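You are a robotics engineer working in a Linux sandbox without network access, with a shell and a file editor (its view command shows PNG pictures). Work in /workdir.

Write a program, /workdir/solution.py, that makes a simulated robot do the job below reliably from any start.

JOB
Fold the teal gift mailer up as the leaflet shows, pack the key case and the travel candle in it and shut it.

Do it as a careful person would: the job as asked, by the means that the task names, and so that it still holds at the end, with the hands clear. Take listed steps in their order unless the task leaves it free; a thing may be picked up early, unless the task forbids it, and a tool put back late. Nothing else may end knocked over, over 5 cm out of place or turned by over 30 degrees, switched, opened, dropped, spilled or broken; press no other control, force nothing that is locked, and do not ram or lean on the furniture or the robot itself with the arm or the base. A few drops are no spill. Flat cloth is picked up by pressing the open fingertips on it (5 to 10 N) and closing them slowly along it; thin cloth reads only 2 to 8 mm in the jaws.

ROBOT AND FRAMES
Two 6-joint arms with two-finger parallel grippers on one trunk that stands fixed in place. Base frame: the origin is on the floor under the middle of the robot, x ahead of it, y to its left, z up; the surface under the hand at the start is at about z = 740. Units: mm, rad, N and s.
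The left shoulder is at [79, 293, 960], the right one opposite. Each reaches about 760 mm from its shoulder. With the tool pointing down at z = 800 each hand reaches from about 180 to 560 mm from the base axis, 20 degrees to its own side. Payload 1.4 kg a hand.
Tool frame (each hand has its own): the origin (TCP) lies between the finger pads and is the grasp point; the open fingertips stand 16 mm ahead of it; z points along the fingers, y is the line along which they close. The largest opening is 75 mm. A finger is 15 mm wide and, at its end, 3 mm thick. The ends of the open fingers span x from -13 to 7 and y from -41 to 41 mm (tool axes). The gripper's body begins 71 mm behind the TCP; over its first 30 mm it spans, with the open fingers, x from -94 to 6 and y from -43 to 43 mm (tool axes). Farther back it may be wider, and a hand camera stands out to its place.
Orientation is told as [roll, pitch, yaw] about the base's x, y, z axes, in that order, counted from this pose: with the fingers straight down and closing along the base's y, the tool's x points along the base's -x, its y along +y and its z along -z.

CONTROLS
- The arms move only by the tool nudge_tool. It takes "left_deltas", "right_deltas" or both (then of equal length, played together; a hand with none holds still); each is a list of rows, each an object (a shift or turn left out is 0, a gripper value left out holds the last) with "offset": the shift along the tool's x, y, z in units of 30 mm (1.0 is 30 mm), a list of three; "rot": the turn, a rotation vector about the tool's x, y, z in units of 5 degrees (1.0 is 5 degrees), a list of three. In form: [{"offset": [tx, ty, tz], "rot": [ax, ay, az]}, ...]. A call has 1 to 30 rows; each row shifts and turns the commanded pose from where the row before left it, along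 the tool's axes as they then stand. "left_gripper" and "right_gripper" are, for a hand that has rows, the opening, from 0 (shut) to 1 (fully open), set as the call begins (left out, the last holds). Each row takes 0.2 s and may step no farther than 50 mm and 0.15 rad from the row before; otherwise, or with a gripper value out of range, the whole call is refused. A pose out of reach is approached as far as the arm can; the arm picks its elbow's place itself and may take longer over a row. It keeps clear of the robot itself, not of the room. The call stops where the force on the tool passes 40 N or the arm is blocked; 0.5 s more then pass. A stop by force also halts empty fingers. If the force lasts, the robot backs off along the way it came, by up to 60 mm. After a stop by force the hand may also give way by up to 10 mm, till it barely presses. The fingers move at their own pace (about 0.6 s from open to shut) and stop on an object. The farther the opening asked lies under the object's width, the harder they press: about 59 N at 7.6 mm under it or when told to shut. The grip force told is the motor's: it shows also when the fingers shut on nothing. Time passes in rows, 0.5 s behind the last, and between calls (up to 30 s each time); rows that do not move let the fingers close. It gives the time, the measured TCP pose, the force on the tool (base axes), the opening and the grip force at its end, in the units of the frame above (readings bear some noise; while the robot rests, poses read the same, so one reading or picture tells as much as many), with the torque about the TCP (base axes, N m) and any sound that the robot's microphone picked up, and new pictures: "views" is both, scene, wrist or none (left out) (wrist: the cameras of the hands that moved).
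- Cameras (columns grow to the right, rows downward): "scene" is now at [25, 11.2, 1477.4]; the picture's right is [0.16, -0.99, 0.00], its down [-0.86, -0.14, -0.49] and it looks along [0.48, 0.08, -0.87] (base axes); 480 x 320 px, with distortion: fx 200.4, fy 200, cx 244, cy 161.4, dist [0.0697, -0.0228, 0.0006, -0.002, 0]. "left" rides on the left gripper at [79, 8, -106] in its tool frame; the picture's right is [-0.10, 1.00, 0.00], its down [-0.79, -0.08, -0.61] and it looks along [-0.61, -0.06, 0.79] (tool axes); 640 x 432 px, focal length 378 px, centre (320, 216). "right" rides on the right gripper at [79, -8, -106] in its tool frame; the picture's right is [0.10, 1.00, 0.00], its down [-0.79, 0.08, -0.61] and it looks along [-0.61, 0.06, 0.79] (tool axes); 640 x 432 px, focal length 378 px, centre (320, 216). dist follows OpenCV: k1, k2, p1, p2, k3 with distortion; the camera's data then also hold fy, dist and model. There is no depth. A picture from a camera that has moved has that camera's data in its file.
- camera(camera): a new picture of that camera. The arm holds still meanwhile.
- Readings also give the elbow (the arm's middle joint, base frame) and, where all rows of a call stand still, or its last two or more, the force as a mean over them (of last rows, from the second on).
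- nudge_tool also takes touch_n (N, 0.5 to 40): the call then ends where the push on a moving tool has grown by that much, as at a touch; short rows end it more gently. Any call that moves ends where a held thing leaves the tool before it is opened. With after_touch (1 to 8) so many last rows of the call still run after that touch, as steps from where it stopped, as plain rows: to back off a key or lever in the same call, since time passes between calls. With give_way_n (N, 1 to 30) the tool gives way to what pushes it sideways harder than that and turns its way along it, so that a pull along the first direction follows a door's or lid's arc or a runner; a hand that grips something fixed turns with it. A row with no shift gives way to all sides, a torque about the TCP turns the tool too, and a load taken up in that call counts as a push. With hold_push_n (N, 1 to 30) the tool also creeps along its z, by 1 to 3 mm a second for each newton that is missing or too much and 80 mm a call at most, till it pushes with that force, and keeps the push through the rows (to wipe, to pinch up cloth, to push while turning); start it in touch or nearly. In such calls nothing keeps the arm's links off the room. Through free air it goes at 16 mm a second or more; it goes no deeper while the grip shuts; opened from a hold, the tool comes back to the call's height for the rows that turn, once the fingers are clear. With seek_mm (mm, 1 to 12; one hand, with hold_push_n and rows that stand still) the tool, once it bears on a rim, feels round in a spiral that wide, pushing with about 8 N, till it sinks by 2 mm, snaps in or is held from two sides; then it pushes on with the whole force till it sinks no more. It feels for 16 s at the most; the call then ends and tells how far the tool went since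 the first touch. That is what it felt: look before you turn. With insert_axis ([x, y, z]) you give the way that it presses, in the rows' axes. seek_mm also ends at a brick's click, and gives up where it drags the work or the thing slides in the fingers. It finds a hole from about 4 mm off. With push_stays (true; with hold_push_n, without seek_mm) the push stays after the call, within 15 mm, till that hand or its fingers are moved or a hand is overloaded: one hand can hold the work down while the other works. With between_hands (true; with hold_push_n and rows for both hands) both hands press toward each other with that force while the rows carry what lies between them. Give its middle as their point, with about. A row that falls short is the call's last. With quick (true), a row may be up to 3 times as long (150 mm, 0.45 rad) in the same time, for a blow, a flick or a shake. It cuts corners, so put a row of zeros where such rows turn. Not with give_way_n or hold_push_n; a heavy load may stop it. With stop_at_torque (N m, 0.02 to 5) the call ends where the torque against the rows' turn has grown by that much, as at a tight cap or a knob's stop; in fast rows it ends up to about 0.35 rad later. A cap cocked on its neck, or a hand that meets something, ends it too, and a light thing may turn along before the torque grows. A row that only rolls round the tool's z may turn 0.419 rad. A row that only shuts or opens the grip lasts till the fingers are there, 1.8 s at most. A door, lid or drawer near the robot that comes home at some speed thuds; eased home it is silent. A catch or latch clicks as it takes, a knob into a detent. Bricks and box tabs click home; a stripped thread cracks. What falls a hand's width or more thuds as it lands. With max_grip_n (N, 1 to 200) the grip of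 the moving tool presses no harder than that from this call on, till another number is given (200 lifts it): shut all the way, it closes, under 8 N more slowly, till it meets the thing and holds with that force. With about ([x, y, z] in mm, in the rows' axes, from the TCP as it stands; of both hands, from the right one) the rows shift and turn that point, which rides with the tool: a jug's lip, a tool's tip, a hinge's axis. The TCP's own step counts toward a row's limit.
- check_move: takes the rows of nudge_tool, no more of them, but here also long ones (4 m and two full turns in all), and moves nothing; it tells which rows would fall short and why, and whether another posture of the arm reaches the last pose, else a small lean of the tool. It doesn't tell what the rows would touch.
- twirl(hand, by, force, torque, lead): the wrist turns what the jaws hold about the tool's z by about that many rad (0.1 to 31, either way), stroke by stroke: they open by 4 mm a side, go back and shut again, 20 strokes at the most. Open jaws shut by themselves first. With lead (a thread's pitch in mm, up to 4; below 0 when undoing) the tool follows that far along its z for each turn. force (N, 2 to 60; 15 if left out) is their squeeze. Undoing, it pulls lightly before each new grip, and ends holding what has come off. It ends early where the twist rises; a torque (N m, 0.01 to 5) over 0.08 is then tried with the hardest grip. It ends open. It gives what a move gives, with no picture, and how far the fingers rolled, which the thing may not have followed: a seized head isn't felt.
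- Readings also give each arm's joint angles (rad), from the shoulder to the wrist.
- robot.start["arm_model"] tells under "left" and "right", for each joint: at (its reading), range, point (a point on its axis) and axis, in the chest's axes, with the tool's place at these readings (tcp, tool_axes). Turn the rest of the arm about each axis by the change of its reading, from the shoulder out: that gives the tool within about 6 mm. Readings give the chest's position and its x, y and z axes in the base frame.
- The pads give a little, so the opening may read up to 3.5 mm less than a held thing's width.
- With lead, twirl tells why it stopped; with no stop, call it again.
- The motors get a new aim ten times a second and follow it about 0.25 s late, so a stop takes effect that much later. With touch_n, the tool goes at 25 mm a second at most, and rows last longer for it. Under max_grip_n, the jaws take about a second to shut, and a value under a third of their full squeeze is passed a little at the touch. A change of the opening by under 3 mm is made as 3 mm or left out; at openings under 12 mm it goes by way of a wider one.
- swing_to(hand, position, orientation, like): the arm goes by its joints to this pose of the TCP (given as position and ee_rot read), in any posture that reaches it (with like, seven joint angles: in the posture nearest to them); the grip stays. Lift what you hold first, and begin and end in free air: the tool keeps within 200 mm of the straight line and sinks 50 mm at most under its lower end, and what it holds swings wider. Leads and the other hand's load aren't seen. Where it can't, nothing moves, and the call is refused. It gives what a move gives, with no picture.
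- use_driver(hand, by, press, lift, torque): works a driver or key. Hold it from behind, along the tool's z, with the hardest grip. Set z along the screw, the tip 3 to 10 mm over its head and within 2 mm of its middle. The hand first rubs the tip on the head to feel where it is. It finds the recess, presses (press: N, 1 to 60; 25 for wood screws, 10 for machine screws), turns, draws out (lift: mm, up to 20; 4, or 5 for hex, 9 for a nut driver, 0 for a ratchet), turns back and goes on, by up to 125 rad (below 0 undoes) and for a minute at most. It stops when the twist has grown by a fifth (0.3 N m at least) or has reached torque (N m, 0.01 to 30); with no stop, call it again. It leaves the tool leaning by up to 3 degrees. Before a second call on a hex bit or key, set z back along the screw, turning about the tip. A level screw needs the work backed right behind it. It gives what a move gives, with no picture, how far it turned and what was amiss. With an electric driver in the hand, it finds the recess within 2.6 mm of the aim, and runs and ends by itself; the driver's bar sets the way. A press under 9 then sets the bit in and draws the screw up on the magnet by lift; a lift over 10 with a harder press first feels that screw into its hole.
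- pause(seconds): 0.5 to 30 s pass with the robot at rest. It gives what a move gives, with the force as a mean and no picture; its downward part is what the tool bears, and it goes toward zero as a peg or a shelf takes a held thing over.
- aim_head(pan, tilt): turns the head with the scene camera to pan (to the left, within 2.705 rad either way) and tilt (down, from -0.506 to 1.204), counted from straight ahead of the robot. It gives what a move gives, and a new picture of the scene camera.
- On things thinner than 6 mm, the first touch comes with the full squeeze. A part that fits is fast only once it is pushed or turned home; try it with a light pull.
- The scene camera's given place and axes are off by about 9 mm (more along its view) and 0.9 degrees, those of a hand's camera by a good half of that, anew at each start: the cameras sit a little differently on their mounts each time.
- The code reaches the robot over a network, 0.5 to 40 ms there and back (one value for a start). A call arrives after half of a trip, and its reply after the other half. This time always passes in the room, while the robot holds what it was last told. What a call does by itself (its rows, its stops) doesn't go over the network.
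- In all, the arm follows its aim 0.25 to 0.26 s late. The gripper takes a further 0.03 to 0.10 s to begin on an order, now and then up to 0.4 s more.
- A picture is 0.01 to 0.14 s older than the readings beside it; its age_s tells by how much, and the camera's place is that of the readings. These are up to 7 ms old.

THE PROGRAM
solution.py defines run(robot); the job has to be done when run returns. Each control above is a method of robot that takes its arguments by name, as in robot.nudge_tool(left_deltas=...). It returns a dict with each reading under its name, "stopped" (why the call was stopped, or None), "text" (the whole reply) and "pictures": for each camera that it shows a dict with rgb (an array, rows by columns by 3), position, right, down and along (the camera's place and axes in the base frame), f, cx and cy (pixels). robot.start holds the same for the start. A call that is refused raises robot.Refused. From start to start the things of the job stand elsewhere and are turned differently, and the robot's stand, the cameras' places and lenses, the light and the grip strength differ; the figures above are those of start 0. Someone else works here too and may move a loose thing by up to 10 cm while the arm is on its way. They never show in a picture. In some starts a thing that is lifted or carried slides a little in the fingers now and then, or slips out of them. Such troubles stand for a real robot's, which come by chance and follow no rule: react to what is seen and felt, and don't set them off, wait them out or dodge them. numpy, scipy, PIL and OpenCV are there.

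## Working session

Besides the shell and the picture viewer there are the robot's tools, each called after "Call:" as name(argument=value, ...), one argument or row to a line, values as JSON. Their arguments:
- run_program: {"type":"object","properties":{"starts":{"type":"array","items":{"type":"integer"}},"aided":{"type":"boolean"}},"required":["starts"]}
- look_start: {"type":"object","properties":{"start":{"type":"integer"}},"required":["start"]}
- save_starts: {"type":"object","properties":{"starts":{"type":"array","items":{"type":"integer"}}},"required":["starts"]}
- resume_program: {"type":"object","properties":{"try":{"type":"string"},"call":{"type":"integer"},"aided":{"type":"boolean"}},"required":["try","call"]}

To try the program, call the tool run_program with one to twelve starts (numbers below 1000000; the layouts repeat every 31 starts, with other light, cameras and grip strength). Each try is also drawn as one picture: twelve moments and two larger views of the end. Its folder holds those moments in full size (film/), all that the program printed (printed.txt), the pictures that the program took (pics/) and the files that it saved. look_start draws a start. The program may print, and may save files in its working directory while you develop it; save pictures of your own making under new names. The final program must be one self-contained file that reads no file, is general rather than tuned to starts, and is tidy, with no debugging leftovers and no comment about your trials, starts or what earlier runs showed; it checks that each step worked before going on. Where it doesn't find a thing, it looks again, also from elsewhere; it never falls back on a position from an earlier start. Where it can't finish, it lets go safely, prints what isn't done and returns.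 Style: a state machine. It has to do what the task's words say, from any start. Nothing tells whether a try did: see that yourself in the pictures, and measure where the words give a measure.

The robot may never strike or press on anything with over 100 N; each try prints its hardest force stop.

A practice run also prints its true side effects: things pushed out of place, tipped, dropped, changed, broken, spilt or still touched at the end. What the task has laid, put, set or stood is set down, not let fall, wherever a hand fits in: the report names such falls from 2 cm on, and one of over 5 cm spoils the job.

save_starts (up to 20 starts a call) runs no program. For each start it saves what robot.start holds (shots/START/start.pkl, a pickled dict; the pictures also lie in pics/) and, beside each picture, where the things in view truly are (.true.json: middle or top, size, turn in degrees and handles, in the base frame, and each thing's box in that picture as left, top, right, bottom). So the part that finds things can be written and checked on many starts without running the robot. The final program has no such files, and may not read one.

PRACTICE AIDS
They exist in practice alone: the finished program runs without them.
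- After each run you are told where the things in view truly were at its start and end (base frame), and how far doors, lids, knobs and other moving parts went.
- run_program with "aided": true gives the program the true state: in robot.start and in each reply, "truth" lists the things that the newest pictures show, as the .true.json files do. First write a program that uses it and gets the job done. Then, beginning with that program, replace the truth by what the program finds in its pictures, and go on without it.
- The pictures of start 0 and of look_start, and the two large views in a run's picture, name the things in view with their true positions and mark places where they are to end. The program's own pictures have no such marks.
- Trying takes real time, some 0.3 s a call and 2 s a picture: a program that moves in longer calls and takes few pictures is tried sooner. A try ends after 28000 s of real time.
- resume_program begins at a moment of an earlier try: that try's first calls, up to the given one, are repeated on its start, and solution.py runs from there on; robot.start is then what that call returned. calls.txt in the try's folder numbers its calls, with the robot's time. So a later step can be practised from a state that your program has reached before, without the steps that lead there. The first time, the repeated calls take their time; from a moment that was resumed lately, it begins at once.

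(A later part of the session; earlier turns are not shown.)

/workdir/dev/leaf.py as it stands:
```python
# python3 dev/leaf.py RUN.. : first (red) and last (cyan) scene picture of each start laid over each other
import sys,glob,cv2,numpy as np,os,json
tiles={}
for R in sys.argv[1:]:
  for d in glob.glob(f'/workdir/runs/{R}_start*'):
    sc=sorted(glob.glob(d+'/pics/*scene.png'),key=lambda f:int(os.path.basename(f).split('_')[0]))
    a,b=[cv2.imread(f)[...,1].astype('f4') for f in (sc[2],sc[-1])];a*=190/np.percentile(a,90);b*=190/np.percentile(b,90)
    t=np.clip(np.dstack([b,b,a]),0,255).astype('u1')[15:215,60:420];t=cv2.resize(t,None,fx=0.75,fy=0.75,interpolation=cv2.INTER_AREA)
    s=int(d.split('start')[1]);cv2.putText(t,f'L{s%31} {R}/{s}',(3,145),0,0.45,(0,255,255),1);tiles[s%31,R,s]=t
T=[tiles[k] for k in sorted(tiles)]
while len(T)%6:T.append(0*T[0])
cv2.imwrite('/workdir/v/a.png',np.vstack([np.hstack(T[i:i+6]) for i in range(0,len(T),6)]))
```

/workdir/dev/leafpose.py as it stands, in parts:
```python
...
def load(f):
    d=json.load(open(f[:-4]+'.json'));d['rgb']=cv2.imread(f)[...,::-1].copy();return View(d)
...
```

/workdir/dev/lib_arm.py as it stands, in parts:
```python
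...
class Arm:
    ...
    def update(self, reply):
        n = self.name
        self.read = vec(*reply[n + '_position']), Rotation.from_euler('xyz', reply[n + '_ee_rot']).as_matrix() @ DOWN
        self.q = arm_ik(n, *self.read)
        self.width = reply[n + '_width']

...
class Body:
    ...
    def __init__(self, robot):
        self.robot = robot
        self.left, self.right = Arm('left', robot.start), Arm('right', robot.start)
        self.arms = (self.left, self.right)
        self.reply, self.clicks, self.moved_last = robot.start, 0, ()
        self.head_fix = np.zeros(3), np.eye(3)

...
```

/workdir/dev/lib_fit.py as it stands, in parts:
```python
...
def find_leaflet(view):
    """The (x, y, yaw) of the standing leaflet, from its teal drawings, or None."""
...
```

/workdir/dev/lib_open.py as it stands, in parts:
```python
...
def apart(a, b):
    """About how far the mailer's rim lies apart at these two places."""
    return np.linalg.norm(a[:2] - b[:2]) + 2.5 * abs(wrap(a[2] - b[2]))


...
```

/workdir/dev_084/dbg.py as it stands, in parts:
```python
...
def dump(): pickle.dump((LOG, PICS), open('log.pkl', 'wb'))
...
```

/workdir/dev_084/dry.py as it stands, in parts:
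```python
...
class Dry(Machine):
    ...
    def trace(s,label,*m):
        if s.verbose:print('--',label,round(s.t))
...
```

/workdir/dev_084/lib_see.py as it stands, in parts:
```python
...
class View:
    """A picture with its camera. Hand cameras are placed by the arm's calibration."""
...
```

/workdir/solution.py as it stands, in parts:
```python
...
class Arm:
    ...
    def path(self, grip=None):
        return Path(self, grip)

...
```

```bash
cd /workdir; cp solution_084.py solution.py; cat > /tmp/n1.py <<'E'
exec(open('/workdir/dev/dry.py').read())
import glob,os
rows={'left':[],'right':[]};names=[]
for R_ in ('076','078','083','085','087'):
  for d in sorted(glob.glob(f'/workdir/runs/{R_}_start*')):
    L,P=pickle.load(open(d+'/log.pkl','rb'));a=L[-1]['arms'];names.append(os.path.basename(d))
    for h in rows: rows[h].append(a[h]['err'])
pickle.dump((names,rows),open('/workdir/dev/errs.pkl','wb'))
for h in rows:
    E=np.array(rows[h]);print(h,'mean',E.mean(0)[:9],'sd',E.std(0)[:9],'min',E.min(0)[:6],'max',E.max(0)[:6])
for n,e in zip(names,rows['left']):
    if n.startswith('087'):print(n,e[:9])
E
python3 /tmp/n1.py; awk '/== .* tuck_flap/{f=1} f' runs/087_start66/trace.txt | cut -c1-170 | head -70
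```

```text
left mean [-0.3 -0.3  0.   1.2 -0.1 -0.4  0.4 -0.2  0.9] sd [0.4 0.4 0.3 2.3 1.3 2.6 0.1 0.2 0.1] min [-1.2 -1.  -0.7 -3.7 -2.2 -8.3] max [0.6 0.6 0.8 5.7 2.2 8.3]
right mean [-0.  -0.6  0.6 -0.4 -0.4 -0.4  0.5 -0.2  0.7] sd [0.4 0.4 0.4 2.7 1.2 2.1 0.1 0.2 0.1] min [-1.  -1.5 -0.3 -7.1 -2.7 -5.3] max [0.8 0.1 1.6 4.5 1.9 6.4]
087_start32 [-0.1 -0.3  0.   0.9  1.3  8.3  0.4 -0.   0.9]
087_start39 [-0.2 -0.  -0.1  0.6  1.3 -1.9  0.4 -0.   0.9]
087_start45 [-0.9 -0.1  0.1  1.8 -1.7 -1.1  0.2 -0.1  0.7]
087_start50 [-0.1 -0.4 -0.3 -3.  -1.4  1.5  0.4 -0.3  0.8]
087_start51 [-0.5 -0.1 -0.3 -1.6  0.2  1.3  0.3 -0.4  0.9]
087_start58 [-0.9 -0.4 -0.   5.7 -1.7 -1.8  0.3  0.3  1. ]
087_start61 [-0.2 -0.  -0.1  1.7  1.  -1.2  0.4 -0.1  1. ]
087_start66 [-0.9 -0.3 -0.7  4.6 -0.3  1.7  0.6 -0.4  0.4]
087_start68 [-1.2 -0.5  0.3  0.6 -0.8 -2.7  0.5 -0.3  1. ]
087_start72 [-0.4  0.1 -0.3  4.1  0.7 -1.5  0.5 -0.2  1. ]
087_start79 [ 0.6 -1.   0.2  0.9  1.9 -0.6  0.2 -0.3  0.7]
087_start91 [-0.6  0.5 -0.5  0.6 -1.9  0.7  0.2 -0.6  0.8]
== 351 tuck_flap
354 656s wall held [-19.1  84.9  47.9] 8.70 fr=90 ba=89 tL=93 iL=86 wL=94 tR=77 iR=103 wR=96 | [462.3 -87.7 -89.3] 
355 656s fit [468.8 -85.2 -89.1] 0.88 fr=90 ba=89 oL=90 tL=93 wL=94 wR=96 | [462.3 -87.5 -89.2] 
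357 662s tuck held [ 51.9  53.7 196.4] 2.20 fr=90 ba=89 oL=90 tL=93 wL=94 wR=96 | [462.6 -87.5 -89.1] 
358 664s tuck over [ 44.   56.3 191.9] 2.20 fr=90 ba=88 li=-2 tu=35 oL=90 tL=93 wL=94 wR=96 | [462.6 -87.5 -89.1] 
359 665s tuck over [ 41.2  55.4 173.5] 2.20 fr=90 ba=87 li=-7 tu=75 oL=90 tL=93 wL=94 wR=96 | [464.4 -87.5 -89.7] 
FAIL 359 the left hand does not reach [502. -18. 893.]
== 365 tuck_flap
366 679s fit [469.2 -86.6 -90. ] 0.88 8 20 tu=36 tR=77 iR=102 wR=96 | [463. -88. -90.] 
368 683s side view {'lid': 3, 'tuck': 32} 0.96 fr=89 ba=90 tu=36 tL=93 iL=86 beL=89 wL=94 oR=90 tR=77 iR=102 wR=96 | [463.3 -88.  -90.1] 
371 690s wall held [-15.6  85.   52. ] 8.70 fr=89 ba=90 tu=36 tL=93 iL=86 beL=89 wL=94 oR=90 tR=77 iR=103 wR=96 | [465.2 -87.7 -89.9] 
372 690s fit [470.3 -86.  -89.8] 0.89 fr=89 ba=90 tu=36 oL=90 tL=93 iL=86 beL=89 wL=94 oR=90 tR=77 wR=96 | [465.2 -87.6 -89.9] 
374 697s tuck held [ 33.6  53.5 189.8] 2.20 fr=89 ba=90 tu=36 oL=90 tL=93 iL=86 beL=89 wL=94 oR=90 tR=77 wR=96 | [465.6 -87.6 -89.7] 
375 698s tuck over [ 43.4  56.5 179.5] 2.20 fr=89 ba=88 li=-8 tu=63 oL=90 tL=93 iL=86 beL=89 wL=94 oR=90 tR=77 wR=96 | [465.6 -87.6 -89.7] 
376 700s tuck over [ 42.6  55.1 165.3] 2.20 fr=89 ba=86 li=-9 tu=88 oL=90 tL=93 iL=86 beL=89 wL=94 oR=90 tR=77 wR=96 | [466.2 -87.8 -90. ] 
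FAIL 376 the left hand does not reach [504. -19. 893.]
== 382 tuck_flap
383 714s fit [467.7 -88.5 -92. ] 0.92 2 41 tu=42 oR=90 tR=76 iR=103 wR=96 | [462.  -89.9 -92. ] 
385 718s side view {'lid': 3, 'tuck': 40} 0.95 fr=89 ba=89 tu=42 tL=93 iL=86 beL=89 wL=94 oR=90 tR=76 iR=103 wR=96 | [462.  -90.  -92.1] 
388 725s wall held [-18.   87.4  49.8] 8.70 fr=89 ba=90 tu=42 tL=93 iL=86 beL=89 wL=94 oR=90 tR=76 iR=104 wR=96 | [465.6 -90.7 -90.4] 
389 725s fit [471.  -88.9 -90.4] 0.85 fr=89 ba=90 tu=42 tL=93 iL=86 beL=89 wL=94 oR=90 tR=76 wR=96 | [465.6 -90.7 -90.4] 
391 734s tuck held [ 30.9  53.  186.5] 2.20 fr=89 ba=90 tu=44 tL=93 iL=86 beL=89 wL=94 oR=90 tR=76 wR=96 | [466.2 -90.7 -90.6] 
392 735s tuck over [ 42.5  55.2 176.8] 2.20 fr=89 ba=88 li=-7 tu=68 tL=93 iL=86 beL=89 wL=94 oR=90 tR=76 wR=96 | [466.4 -90.7 -90.3] 
393 736s tuck over [ 42.2  54.5 163.7] 2.20 fr=89 ba=87 li=-8 tu=89 tL=93 iL=86 beL=89 wL=94 oR=90 tR=76 wR=96 | [468.3 -90.7 -91.5] 
394 738s tuck over [ 42.1  53.8 151.1] 2.20 fr=89 ba=87 li=-5 tu=106 tL=93 iL=86 beL=89 wL=94 oR=90 tR=76 wR=96 | [471.  -91.  -92.6] 
398 748s free fr=89 ba=90 tu=55 tL=93 iL=86 beL=89 wL=94 oR=90 tR=76 wR=96 | [468.8 -90.  -90.8] 
405 760s fit [400.1  21.7 -89.6] 0.86 9 12 fr=89 ba=90 tu=55 tL=93 iL=86 beL=89 wL=94 oR=90 tR=75 iR=104 wR=96 | [396.7  20.5 -90.6] 
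407 763s side view {'lid': 3, 'tuck': 56} 0.96 fr=89 ba=90 tu=55 tL=93 iL=86 beL=89 wL=94 oR=90 tR=75 iR=104 wR=96 | [396.7  20.5 -90.6] 
== 407 shut
411 770s over tuck [  7.9   9.3 201.5] fr=89 ba=90 tu=55 tL=93 iL=86 beL=89 wL=94 oR=90 tR=75 iR=104 wR=96 | [396.7  20.5 -90.6] 
412 771s down 3 56 [ 13.    8.5 185.8] [ 12.7 181.7] fr=89 ba=90 tu=57 tL=93 iL=86 beL=89 wL=94 oR=90 tR=75 iR=104 wR=96 | [396.7  20.5 -90.6] 
413 772s down 6 75 [  2.2   9.5 170.9] [  1.8 167.1] fr=89 ba=90 li=5 tu=72 tL=93 iL=86 beL=89 wL=94 oR=90 tR=75 iR=104 wR=96 | [396.7  20.5 -90.6] 
414 773s down 8 92 [ -5.2  11.9 153.6] [ -2.  153.5] fr=89 ba=90 li=6 tu=93 tL=93 iL=86 beL=89 wL=94 oR=90 tR=75 iR=104 wR=96 | [396.7  20.5 -90.6] 
415 774s down 9 108 [ -7.4  12.6 140. ] [ -0.4 141.9] fr=89 ba=90 li=8 tu=107 tL=93 iL=86 beL=89 wL=94 oR=90 tR=75 iR=104 wR=96 | [396.7  20.5 -90.6] 
416 776s beak 11.00 [ 28.7  12.6 131.3] [ 38.3 135. ] 38.40 [ 62.5 105.1  32.6] fr=89 ba=91 li=17 tu=118 tL=93 iL=86 beL=90 wL=94 oR=90 tR=75 iR=104 wR=96 | [396.4  20.8 
417 777s beak 20.50 [ 21.6  13.7 128.4] [ 26.1 131.7] 38.40 [65.9 70.4 35.3] fr=89 ba=91 li=19 tu=126 tL=93 iL=86 beL=90 wL=94 oR=90 tR=75 iR=104 wR=96 | [392.3  25.  -88
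418 779s beak 30.00 [ 13.   13.7 123.4] [ 14.7 126.6] 38.40 [59.5 36.1 38. ] fr=89 ba=91 li=25 tu=132 tL=93 iL=86 beL=90 wL=94 oR=90 tR=75 iR=104 wR=96 | [388.3  27.  -88
419 780s beak 39.50 [  3.7  13.8 113.2] [  4.2 119.6] 38.40 [56.6 20.9 39.4] fr=89 ba=91 li=35 tu=135 tL=93 iL=86 beL=90 wL=94 oR=90 tR=75 iR=104 wR=96 | [386.3  28.  -88
420 781s beak 49.00 [ -4.2  13.3 104. ] [ -4.9 111. ] 38.40 [56.6 20.6 39.6] fr=89 ba=91 li=45 tu=136 tL=93 iL=86 beL=90 wL=94 oR=90 tR=75 iR=104 wR=96 | [386.3  28.  -88
421 783s beak 58.50 [-10.7  13.5  93.9] [-12.5 101. ] 38.40 [56.6 20.5 39.7] fr=89 ba=91 li=56 tu=136 tL=93 iL=86 beL=90 wL=94 oR=90 tR=75 iR=104 wR=96 | [386.3  28.  -88
FAIL 421 the left hand does not reach [359.  37. 821.]
attempt 424 the right hand does not reach [477. -49. 841.]
attempt 427 stopped in row 14 (right hand): the arm was blocked; the commanded pose is now the measured one
== 429 shut
430 798s fit [364.   32.6 -91.4] 0.89 15 88 tu=72 tL=93 iL=86 wL=94 oR=90 tR=75 iR=104 wR=96 | [359.   32.1 -92. ] 
432 802s side view {'lid': 24, 'tuck': 64} 0.95 fr=90 ba=91 li=20 tu=72 tL=93 iL=86 wL=94 oR=90 tR=75 iR=104 wR=96 | [359.2  32.3 -91.9] 
434 807s over tuck [-42.2  10.5 167.8] fr=90 ba=91 li=20 tu=72 tL=93 iL=86 wL=94 oR=90 tR=75 iR=104 wR=96 | [359.2  32.3 -91.9] 
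435 808s down 24 64 [-30.8  10.1 152.8] [-29.1 154.2] fr=90 ba=91 li=21 tu=72 tL=93 iL=86 wL=94 oR=90 tR=75 iR=104 wR=96 | [359.2  32.3 -91.9] 
436 810s down 27 75 [-33.9  10.8 140.6] [-33.2 142.2] fr=90 ba=91 li=26 tu=79 tL=93 iL=86 wL=94 oR=90 tR=75 iR=104 wR=96 | [359.2  32.3 -91.9] 
437 811s down 29 92 [-33.7  14.7 125.1] [-31.9 128.1] fr=90 ba=91 li=29 tu=96 tL=93 iL=86 wL=94 oR=90 tR=75 iR=104 wR=96 | [359.2  32.3 -91.9] 
438 812s down 30 108 [-28.2  16.9 111.8] [-26.2 117.9] fr=90 ba=91 li=31 tu=103 tL=93 iL=86 wL=94 oR=90 tR=75 iR=104 wR=96 | [368.7  33.  -94.3] 
439 814s beak 32.00 [  4.2  17.1 111.9] [ 12.4 125.3] 39.20 [62.6 26.5 43.6] fr=90 ba=91 li=47 tu=111 tL=93 iL=86 wL=94 oR=90 tR=75 iR=104 wR=96 | [367.3  33.2 -94. ] 
440 815s beak 38.00 [ -0.6  17.5 106.5] [  5.8 120.8] 36.40 [61.8 19.5 43.7] fr=90 ba=91 li=53 tu=114 tL=93 iL=86 wL=94 oR=90 tR=75 iR=104 wR=96 | [366.3  34.2 -94. ] 
441 816s beak 44.00 [-5.1 17.4 99.4] [ -0.3 115.7] 36.40 [61.7 19.3 43.7] fr=90 ba=91 li=59 tu=114 tL=93 iL=86 wL=94 oR=90 tR=75 iR=104 wR=96 | [366.1  34.  -94.1] 
442 817s beak 50.00 [-9.  17.1 93.9] [ -5.8 110. ] 36.40 [61.6 19.1 43.7] fr=90 ba=91 li=64 tu=114 tL=93 iL=86 wL=94 oR=90 tR=75 iR=104 wR=96 | [366.1  34.  -94.1] 
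443 818s beak 56.00 [-12.6  17.2  88. ] [-10.7 103.7] 36.40 [61.6 19.  43.6] fr=90 ba=91 li=68 tu=114 tL=93 iL=86 wL=94 oR=90 tR=75 iR=104 wR=96 | [366.1  34.  -94.1] 
FAIL 443 the left hand does not reach [327.  49. 828.]
attempt 444 the left hand does not reach [298.  93. 877.]
== 450 shut
451 832s fit [466.   32.6 -99.8] 0.00 36 123 fr=89 ba=90 li=14 tu=101 oL=90 tL=93 iL=86 wL=94 oR=90 tR=75 iR=104 wR=96 | [221.8 454.8   1.4] 36
451 832s fit [589.4  35.5 -99.9] 0.00 40 123 fr=89 ba=90 li=14 tu=101 oL=90 tL=93 iL=86 wL=94 oR=90 tR=75 iR=104 wR=96 | [221.8 454.8   1.4] 36
455 835s fit [466.   32.6 -99.8] 0.00 36 123 fr=89 ba=90 li=14 tu=101 oL=90 tL=93 iL=86 wL=94 oR=90 tR=75 iR=104 wR=96 | [221.8 455.    1.3] 35
455 835s fit [589.4  35.5 -99.9] 0.00 40 123 fr=89 ba=90 li=14 tu=101 oL=90 tL=93 iL=86 wL=94 oR=90 tR=75 iR=104 wR=96 | [221.8 455.    1.3] 35
459 839s fit [466.   50.6 -93.8] 0.00 120 123 fr=89 ba=90 li=14 tu=101 oL=90 tL=93 iL=86 wL=94 oR=90 tR=75 iR=104 wR=96 | [328.2 500.    0.9] 31
459 839s fit [595.   50.4 -94.1] 0.01 114 123 fr=89 ba=90 li=14 tu=101 oL=90 tL=93 iL=86 wL=94 oR=90 tR=75 iR=104 wR=96 | [328.2 500.    0.9] 31
463 844s fit [448.    5.6 -91.4] 0.00 36 123 fr=89 ba=90 li=14 tu=101 oL=90 tL=93 iL=86 wL=94 oR=90 tR=75 iR=104 wR=96 | [226.8 293.    1.6] 32
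463 844s fit [ 448.  -108.4  -89. ] 0.00 36 123 fr=89 ba=90 li=14 tu=101 oL=90 tL=93 iL=86 wL=94 oR=90 tR=75 iR=104 wR=96 | [226.8 293.    1.6] 32
FAIL 464 the mailer is not to be made out
== 466 shut
467 848s fit [466.   35.6 -86.6] 0.00 102 123 fr=89 ba=90 li=14 tu=101 oL=90 tL=93 iL=86 wL=94 oR=90 tR=75 iR=104 wR=96 | [227.6 458.2   1.2] 32
```

```bash
cd /workdir; python3 dev/leaf.py 087
```

```text
(no output)
```

View /workdir/v/a.png

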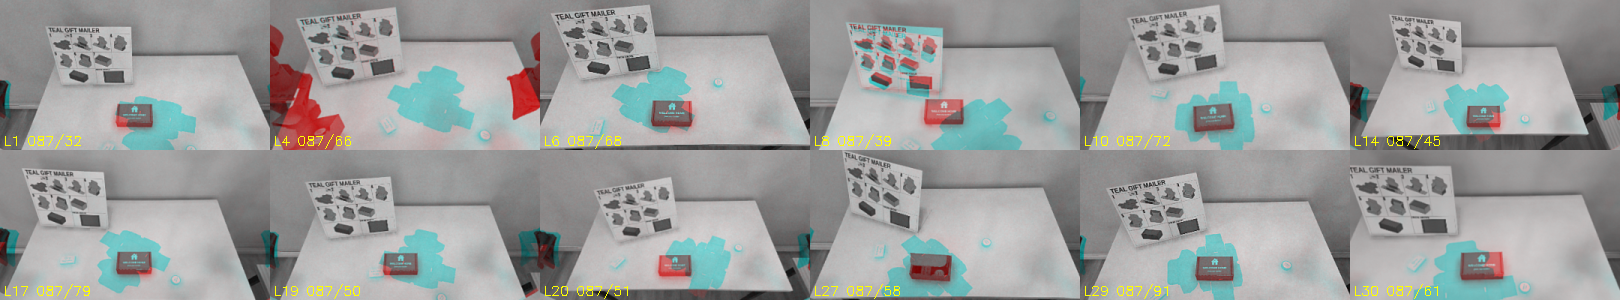

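```bash
cd /workdir; cat > /tmp/n2.py <<'E'
exec(open('/workdir/dev/dry.py').read())
import glob,os,re
L,P=pickle.load(open('/workdir/runs/087_start39/log.pkl','rb'));T=open('/workdir/runs/087_start39/trace.txt').read().split('\n')
st=[(int(t.split()[1]),t.split()[2]) for t in T if t.startswith('==')];last=None
fix=[e['body']['head_fix'] for e in L if 'body' in e and e['body']['head_fix'][0].any()][0]
for p in P:
    if p['cam']=='scene':
        v=View(p);v.pos,v.axes=v.pos+v.axes@fix[0],v.axes@fix[1];x=find_leaflet(v)
        if x is not None and (last is None or apart(x,last)>7):print(p['n'],[s for n,s in st if n<p['n']][-1],x);last=x
for R_ in ('078','083','085','087'):
  for d in sorted(glob.glob(f'/workdir/runs/{R_}_start*')):
    L,P=pickle.load(open(d+'/log.pkl','rb'));last={}
    for e in L: last.update({t['name']:t for t in e['reply'].get('truth') or []})
    T=open(d+'/trace.txt').read();pr=re.findall(r'pressed 21 \[(.*?)\]',T)
    print(os.path.basename(d)[2:].replace('start',''),[round(last[f'teal gift mailer {s} wall top']['now']) for s in('right','left')],[tuple(round(float(x)) for x in p.split()[1:]) for p in pr],end=' | ')
E
python3 /tmp/n2.py; echo; for s in 61 66; do awk '/== .* right_wall/{f=1} /== .* left_wall/{f=0} f' runs/087_start$s/trace.txt | tail -14 | cut -c1-170; done; grep -n "calibrated\|FAIL\|blank" runs/087_start68/trace.txt | head -12 | cut -c1-170
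```

```text
2 survey [484.   48.   -9.6]
78 line_up [528.   36.   -4.2]
210 right_wall [542.   30.   -2.4]
355 tuck_flap [538.   32.   -3.6]
8_12 [79, 84] [] | 8_2 [81, 81] [] | 8_23 [51, 79] [] | 8_24 [79, 80] [] | 8_25 [79, 80] [] | 8_26 [79, 80] [] | 8_27 [78, 80] [] | 8_28 [80, 81] [] | 8_29 [80, 80] [] | 8_30 [79, 79] [] | 8_4 [80, 81] [] | 8_9 [80, 81] [] | 3_35 [93, 94] [(78, 60), (82, 55)] | 3_36 [93, 94] [(83, 62), (79, 58)] | 3_37 [92, 94] [(80, 60), (84, 58)] | 3_38 [93, 94] [(84, 59), (85, 57)] | 3_41 [93, 94] [(79, 58), (82, 56)] | 3_44 [92, 93] [(83, 58), (84, 58)] | 3_46 [94, 94] [(81, 57), (81, 59)] | 3_47 [93, 93] [(81, 58), (81, 59)] | 3_48 [94, 94] [(82, 57), (84, 58)] | 3_49 [93, 94] [(81, 56), (85, 58)] | 3_54 [91, 93] [(81, 59), (85, 56)] | 3_60 [92, 92] [(82, 59), (80, 59)] | 5_102 [92, 94] [(82, 60), (78, 58)] | 5_103 [90, 94] [(84, 60), (85, 56)] | 5_109 [93, 94] [(84, 59), (85, 58)] | 5_110 [94, 94] [(84, 58), (84, 58)] | 7_32 [93, 93] [(84, 59), (83, 59)] | 7_39 [85, 94] [(82, 58), (82, 59)] | 7_45 [92, 93] [(79, 60), (84, 58)] | 7_50 [94, 93] [(84, 57), (82, 61)] | 7_51 [93, 93] [(84, 61), (84, 60)] | 7_58 [89, 92] [(83, 59), (80, 57)] | 7_61 [78, 94] [(84, 58), (84, 57)] | 7_66 [75, 93] [(84, 63), (84, 57)] | 7_68 [93, 93] [(83, 60), (84, 58)] | 7_72 [91, 93] [(87, 59), (80, 56)] | 7_79 [86, 94] [(86, 58), (80, 58)] | 7_91 [92, 93] [(84, 59), (84, 59)] | 
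173 402s roll 14 [-8.1 77.4 22.4] 17.40 fr=82 ba=91 beL=80 oR=90 tR=69 iR=109 feR=90 beR=90 | [443.7  -8.5 -89.2] 
174 403s roll 17 [-8.2 78.9 20.9] 18.00 fr=82 ba=91 beL=80 oR=90 tR=71 iR=109 feR=90 beR=90 | [443.7  -8.5 -89.2] 
175 404s roll 20 [-8.2 79.2 20.2] 18.80 fr=82 ba=91 beL=80 oR=90 tR=71 iR=109 feR=90 beR=90 | [443.7  -8.5 -89.2] 
177 407s roll 12 [-19.2  77.1  11.5] 16.20 fr=82 ba=91 beL=80 oR=90 tR=72 iR=109 feR=90 beR=90 | [442.7  -8.  -89.9] 
178 409s roll 19 [-19.4  78.7   9.9] 18.60 fr=82 ba=91 beL=80 oR=90 tR=72 iR=108 feR=90 beR=90 | [442.7  -8.  -89.9] 
179 411s out fr=81 feL=86 beL=80 oR=90 tR=71 iR=108 feR=90 beR=90 | [441.3  -7.7 -90.3] 
180 412s open ba=91 feL=86 beL=80 oR=90 tR=71 iR=108 feR=90 beR=90 | [441.2  -7.9 -90.1] 
181 414s away fr=81 ba=91 oR=90 tR=71 iR=108 feR=90 beR=90 | [441.4  -7.7 -90.3] 
183 417s fit [432.1  -4.3 -90.4] 0.94 90 88 feL=86 beL=80 oR=90 tR=71 iR=108 feR=90 beR=90 | [441.3  -7.7 -90.3] 
188 424s pressed 8 [-13.6  85.4  62. ] fr=82 ba=91 oR=90 tR=72 iR=108 feR=89 beR=90 | [441.4  -7.7 -90.3] 
189 425s pressed 15 [-14.7  85.   59.5] fr=82 ba=82 oR=90 tR=75 iR=104 feR=90 beR=89 | [441.4  -7.7 -90.3] 
190 426s pressed 21 [-15.4  84.4  57.8] fr=82 ba=82 oR=90 tR=80 iR=99 feR=89 beR=89 | [441.4  -7.7 -90.3] 
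   SOUND 191 heard: click
193 432s fit [433.2  -5.  -89.9] 0.97 87 88 feL=86 beL=80 oR=90 tR=80 iR=99 feR=89 beR=89 | [441.7  -8.  -90.3] 
192 419s roll 14 [-5.8 80.2 21.2] 17.10 fr=81 ba=90 beL=80 oR=90 tR=70 iR=110 feR=90 beR=90 | [422.3   1.3 -89.4] 
193 420s roll 17 [-5.9 80.7 20.9] 18.50 fr=81 ba=90 beL=80 oR=90 tR=71 iR=109 feR=90 beR=90 | [422.3   1.3 -89.4] 
194 421s roll 20 [-5.9 81.6 20.4] 19.90 fr=82 ba=90 beL=80 oR=90 tR=71 iR=109 feR=90 beR=90 | [422.3   1.3 -89.4] 
196 425s roll 12 [-17.2  77.    9.1] 16.80 fr=82 ba=90 li=2 feL=89 beL=80 oR=90 tR=71 iR=109 feR=90 beR=90 | [422.6   4.3 -90.4] 
197 427s roll 19 [-16.   79.1   8.8] 19.30 fr=82 ba=90 li=2 feL=89 beL=80 oR=90 tR=71 iR=109 feR=90 beR=90 | [422.7   4.  -89.9] 
198 429s out ba=90 li=2 feL=89 beL=80 oR=90 tR=70 iR=109 feR=90 beR=90 | [422.2   4.1 -90.1] 
199 430s open ba=90 feL=89 beL=80 oR=90 tR=70 iR=109 feR=90 beR=90 | [422.2   4.1 -90.1] 
200 431s away fr=81 ba=90 oR=90 tR=70 iR=109 feR=90 beR=90 | [422.4   4.3 -90.3] 
202 435s fit [426.9   5.8 -89.9] 0.93 89 88 feL=89 beL=80 oR=90 tR=70 iR=109 feR=90 beR=90 | [422.3   4.3 -90.3] 
207 442s pressed 8 [-10.9  83.4  65.2] fr=81 ba=82 oR=90 tR=71 iR=108 feR=90 beR=90 | [422.4   4.3 -90.3] 
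208 443s pressed 15 [-11.5  83.5  63.9] fr=82 ba=82 oR=90 tR=76 iR=103 feR=90 beR=90 | [422.4   4.3 -90.3] 
   SOUND 209 heard: click
209 444s pressed 21 [-11.6  84.1  63.4] fr=82 ba=82 oR=90 tR=80 iR=99 feR=90 beR=90 | [422.6   4.3 -90.4] 
212 449s fit [426.8   6.  -90. ] 0.92 87 88 feL=89 beL=80 oR=90 tR=80 iR=99 feR=89 beR=89 | [422.3   4.3 -90.3] 
4:7 7s blank [ 467.8  128.  -116.2] 0.97  | [ 460.1  109.7 -117.3] 
5:22 30s blank [ 467.8  128.1 -116.2] 0.97  | [ 460.1  109.7 -117.3] 
6:22 30s calibrated [3, 3] [ 459.9  118.  -117.2] 3.27  | [ 460.1  109.7 -117.3] 
7:FAIL 22 the pictures of the blank do not agree
9:28 35s blank [ 467.8  128.1 -116.2] 0.98  | [ 460.1  109.7 -117.3] 
10:43 57s blank [ 467.9  128.1 -116.2] 0.97  | [ 460.1  109.7 -117.3] 
11:43 57s calibrated [3, 3] [ 464.   117.7 -116.3] 0.49  | [ 460.1  109.7 -117.3] 
24:65 79s blank [ 463.8  117.8 -116.2] 0.92  | [ 460.1  109.7 -117.3] 
26:69 92s blank [ 410.7  -60.4 -129.4] 0.92  | [ 402.8  -68.5 -130.2] 
28:73 104s blank [ 455.9  -37.4 -174.5] 0.92  | [ 449.   -45.9 -175.6] 
30:77 114s blank [ 473.5  -30.8 -178.8] 0.91  | [ 466.6  -39.3 -179.7] 
32:100 145s blank [ 473.6  -30.8 -178.8] 0.91  | [ 467.  -39. -180.] 
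```

```bash
cd /workdir; md5sum solution.py solution_084.py; wc -l dev/lib_*.py
```

```text
68f45917a3309da475e3e140fb96cb7b  solution.py
68f45917a3309da475e3e140fb96cb7b  solution_084.py
  307 dev/lib_arm.py
  215 dev/lib_fit.py
  186 dev/lib_geom.py
  499 dev/lib_job.py
  348 dev/lib_open.py
  227 dev/lib_run.py
  169 dev/lib_see.py
 1951 total
```

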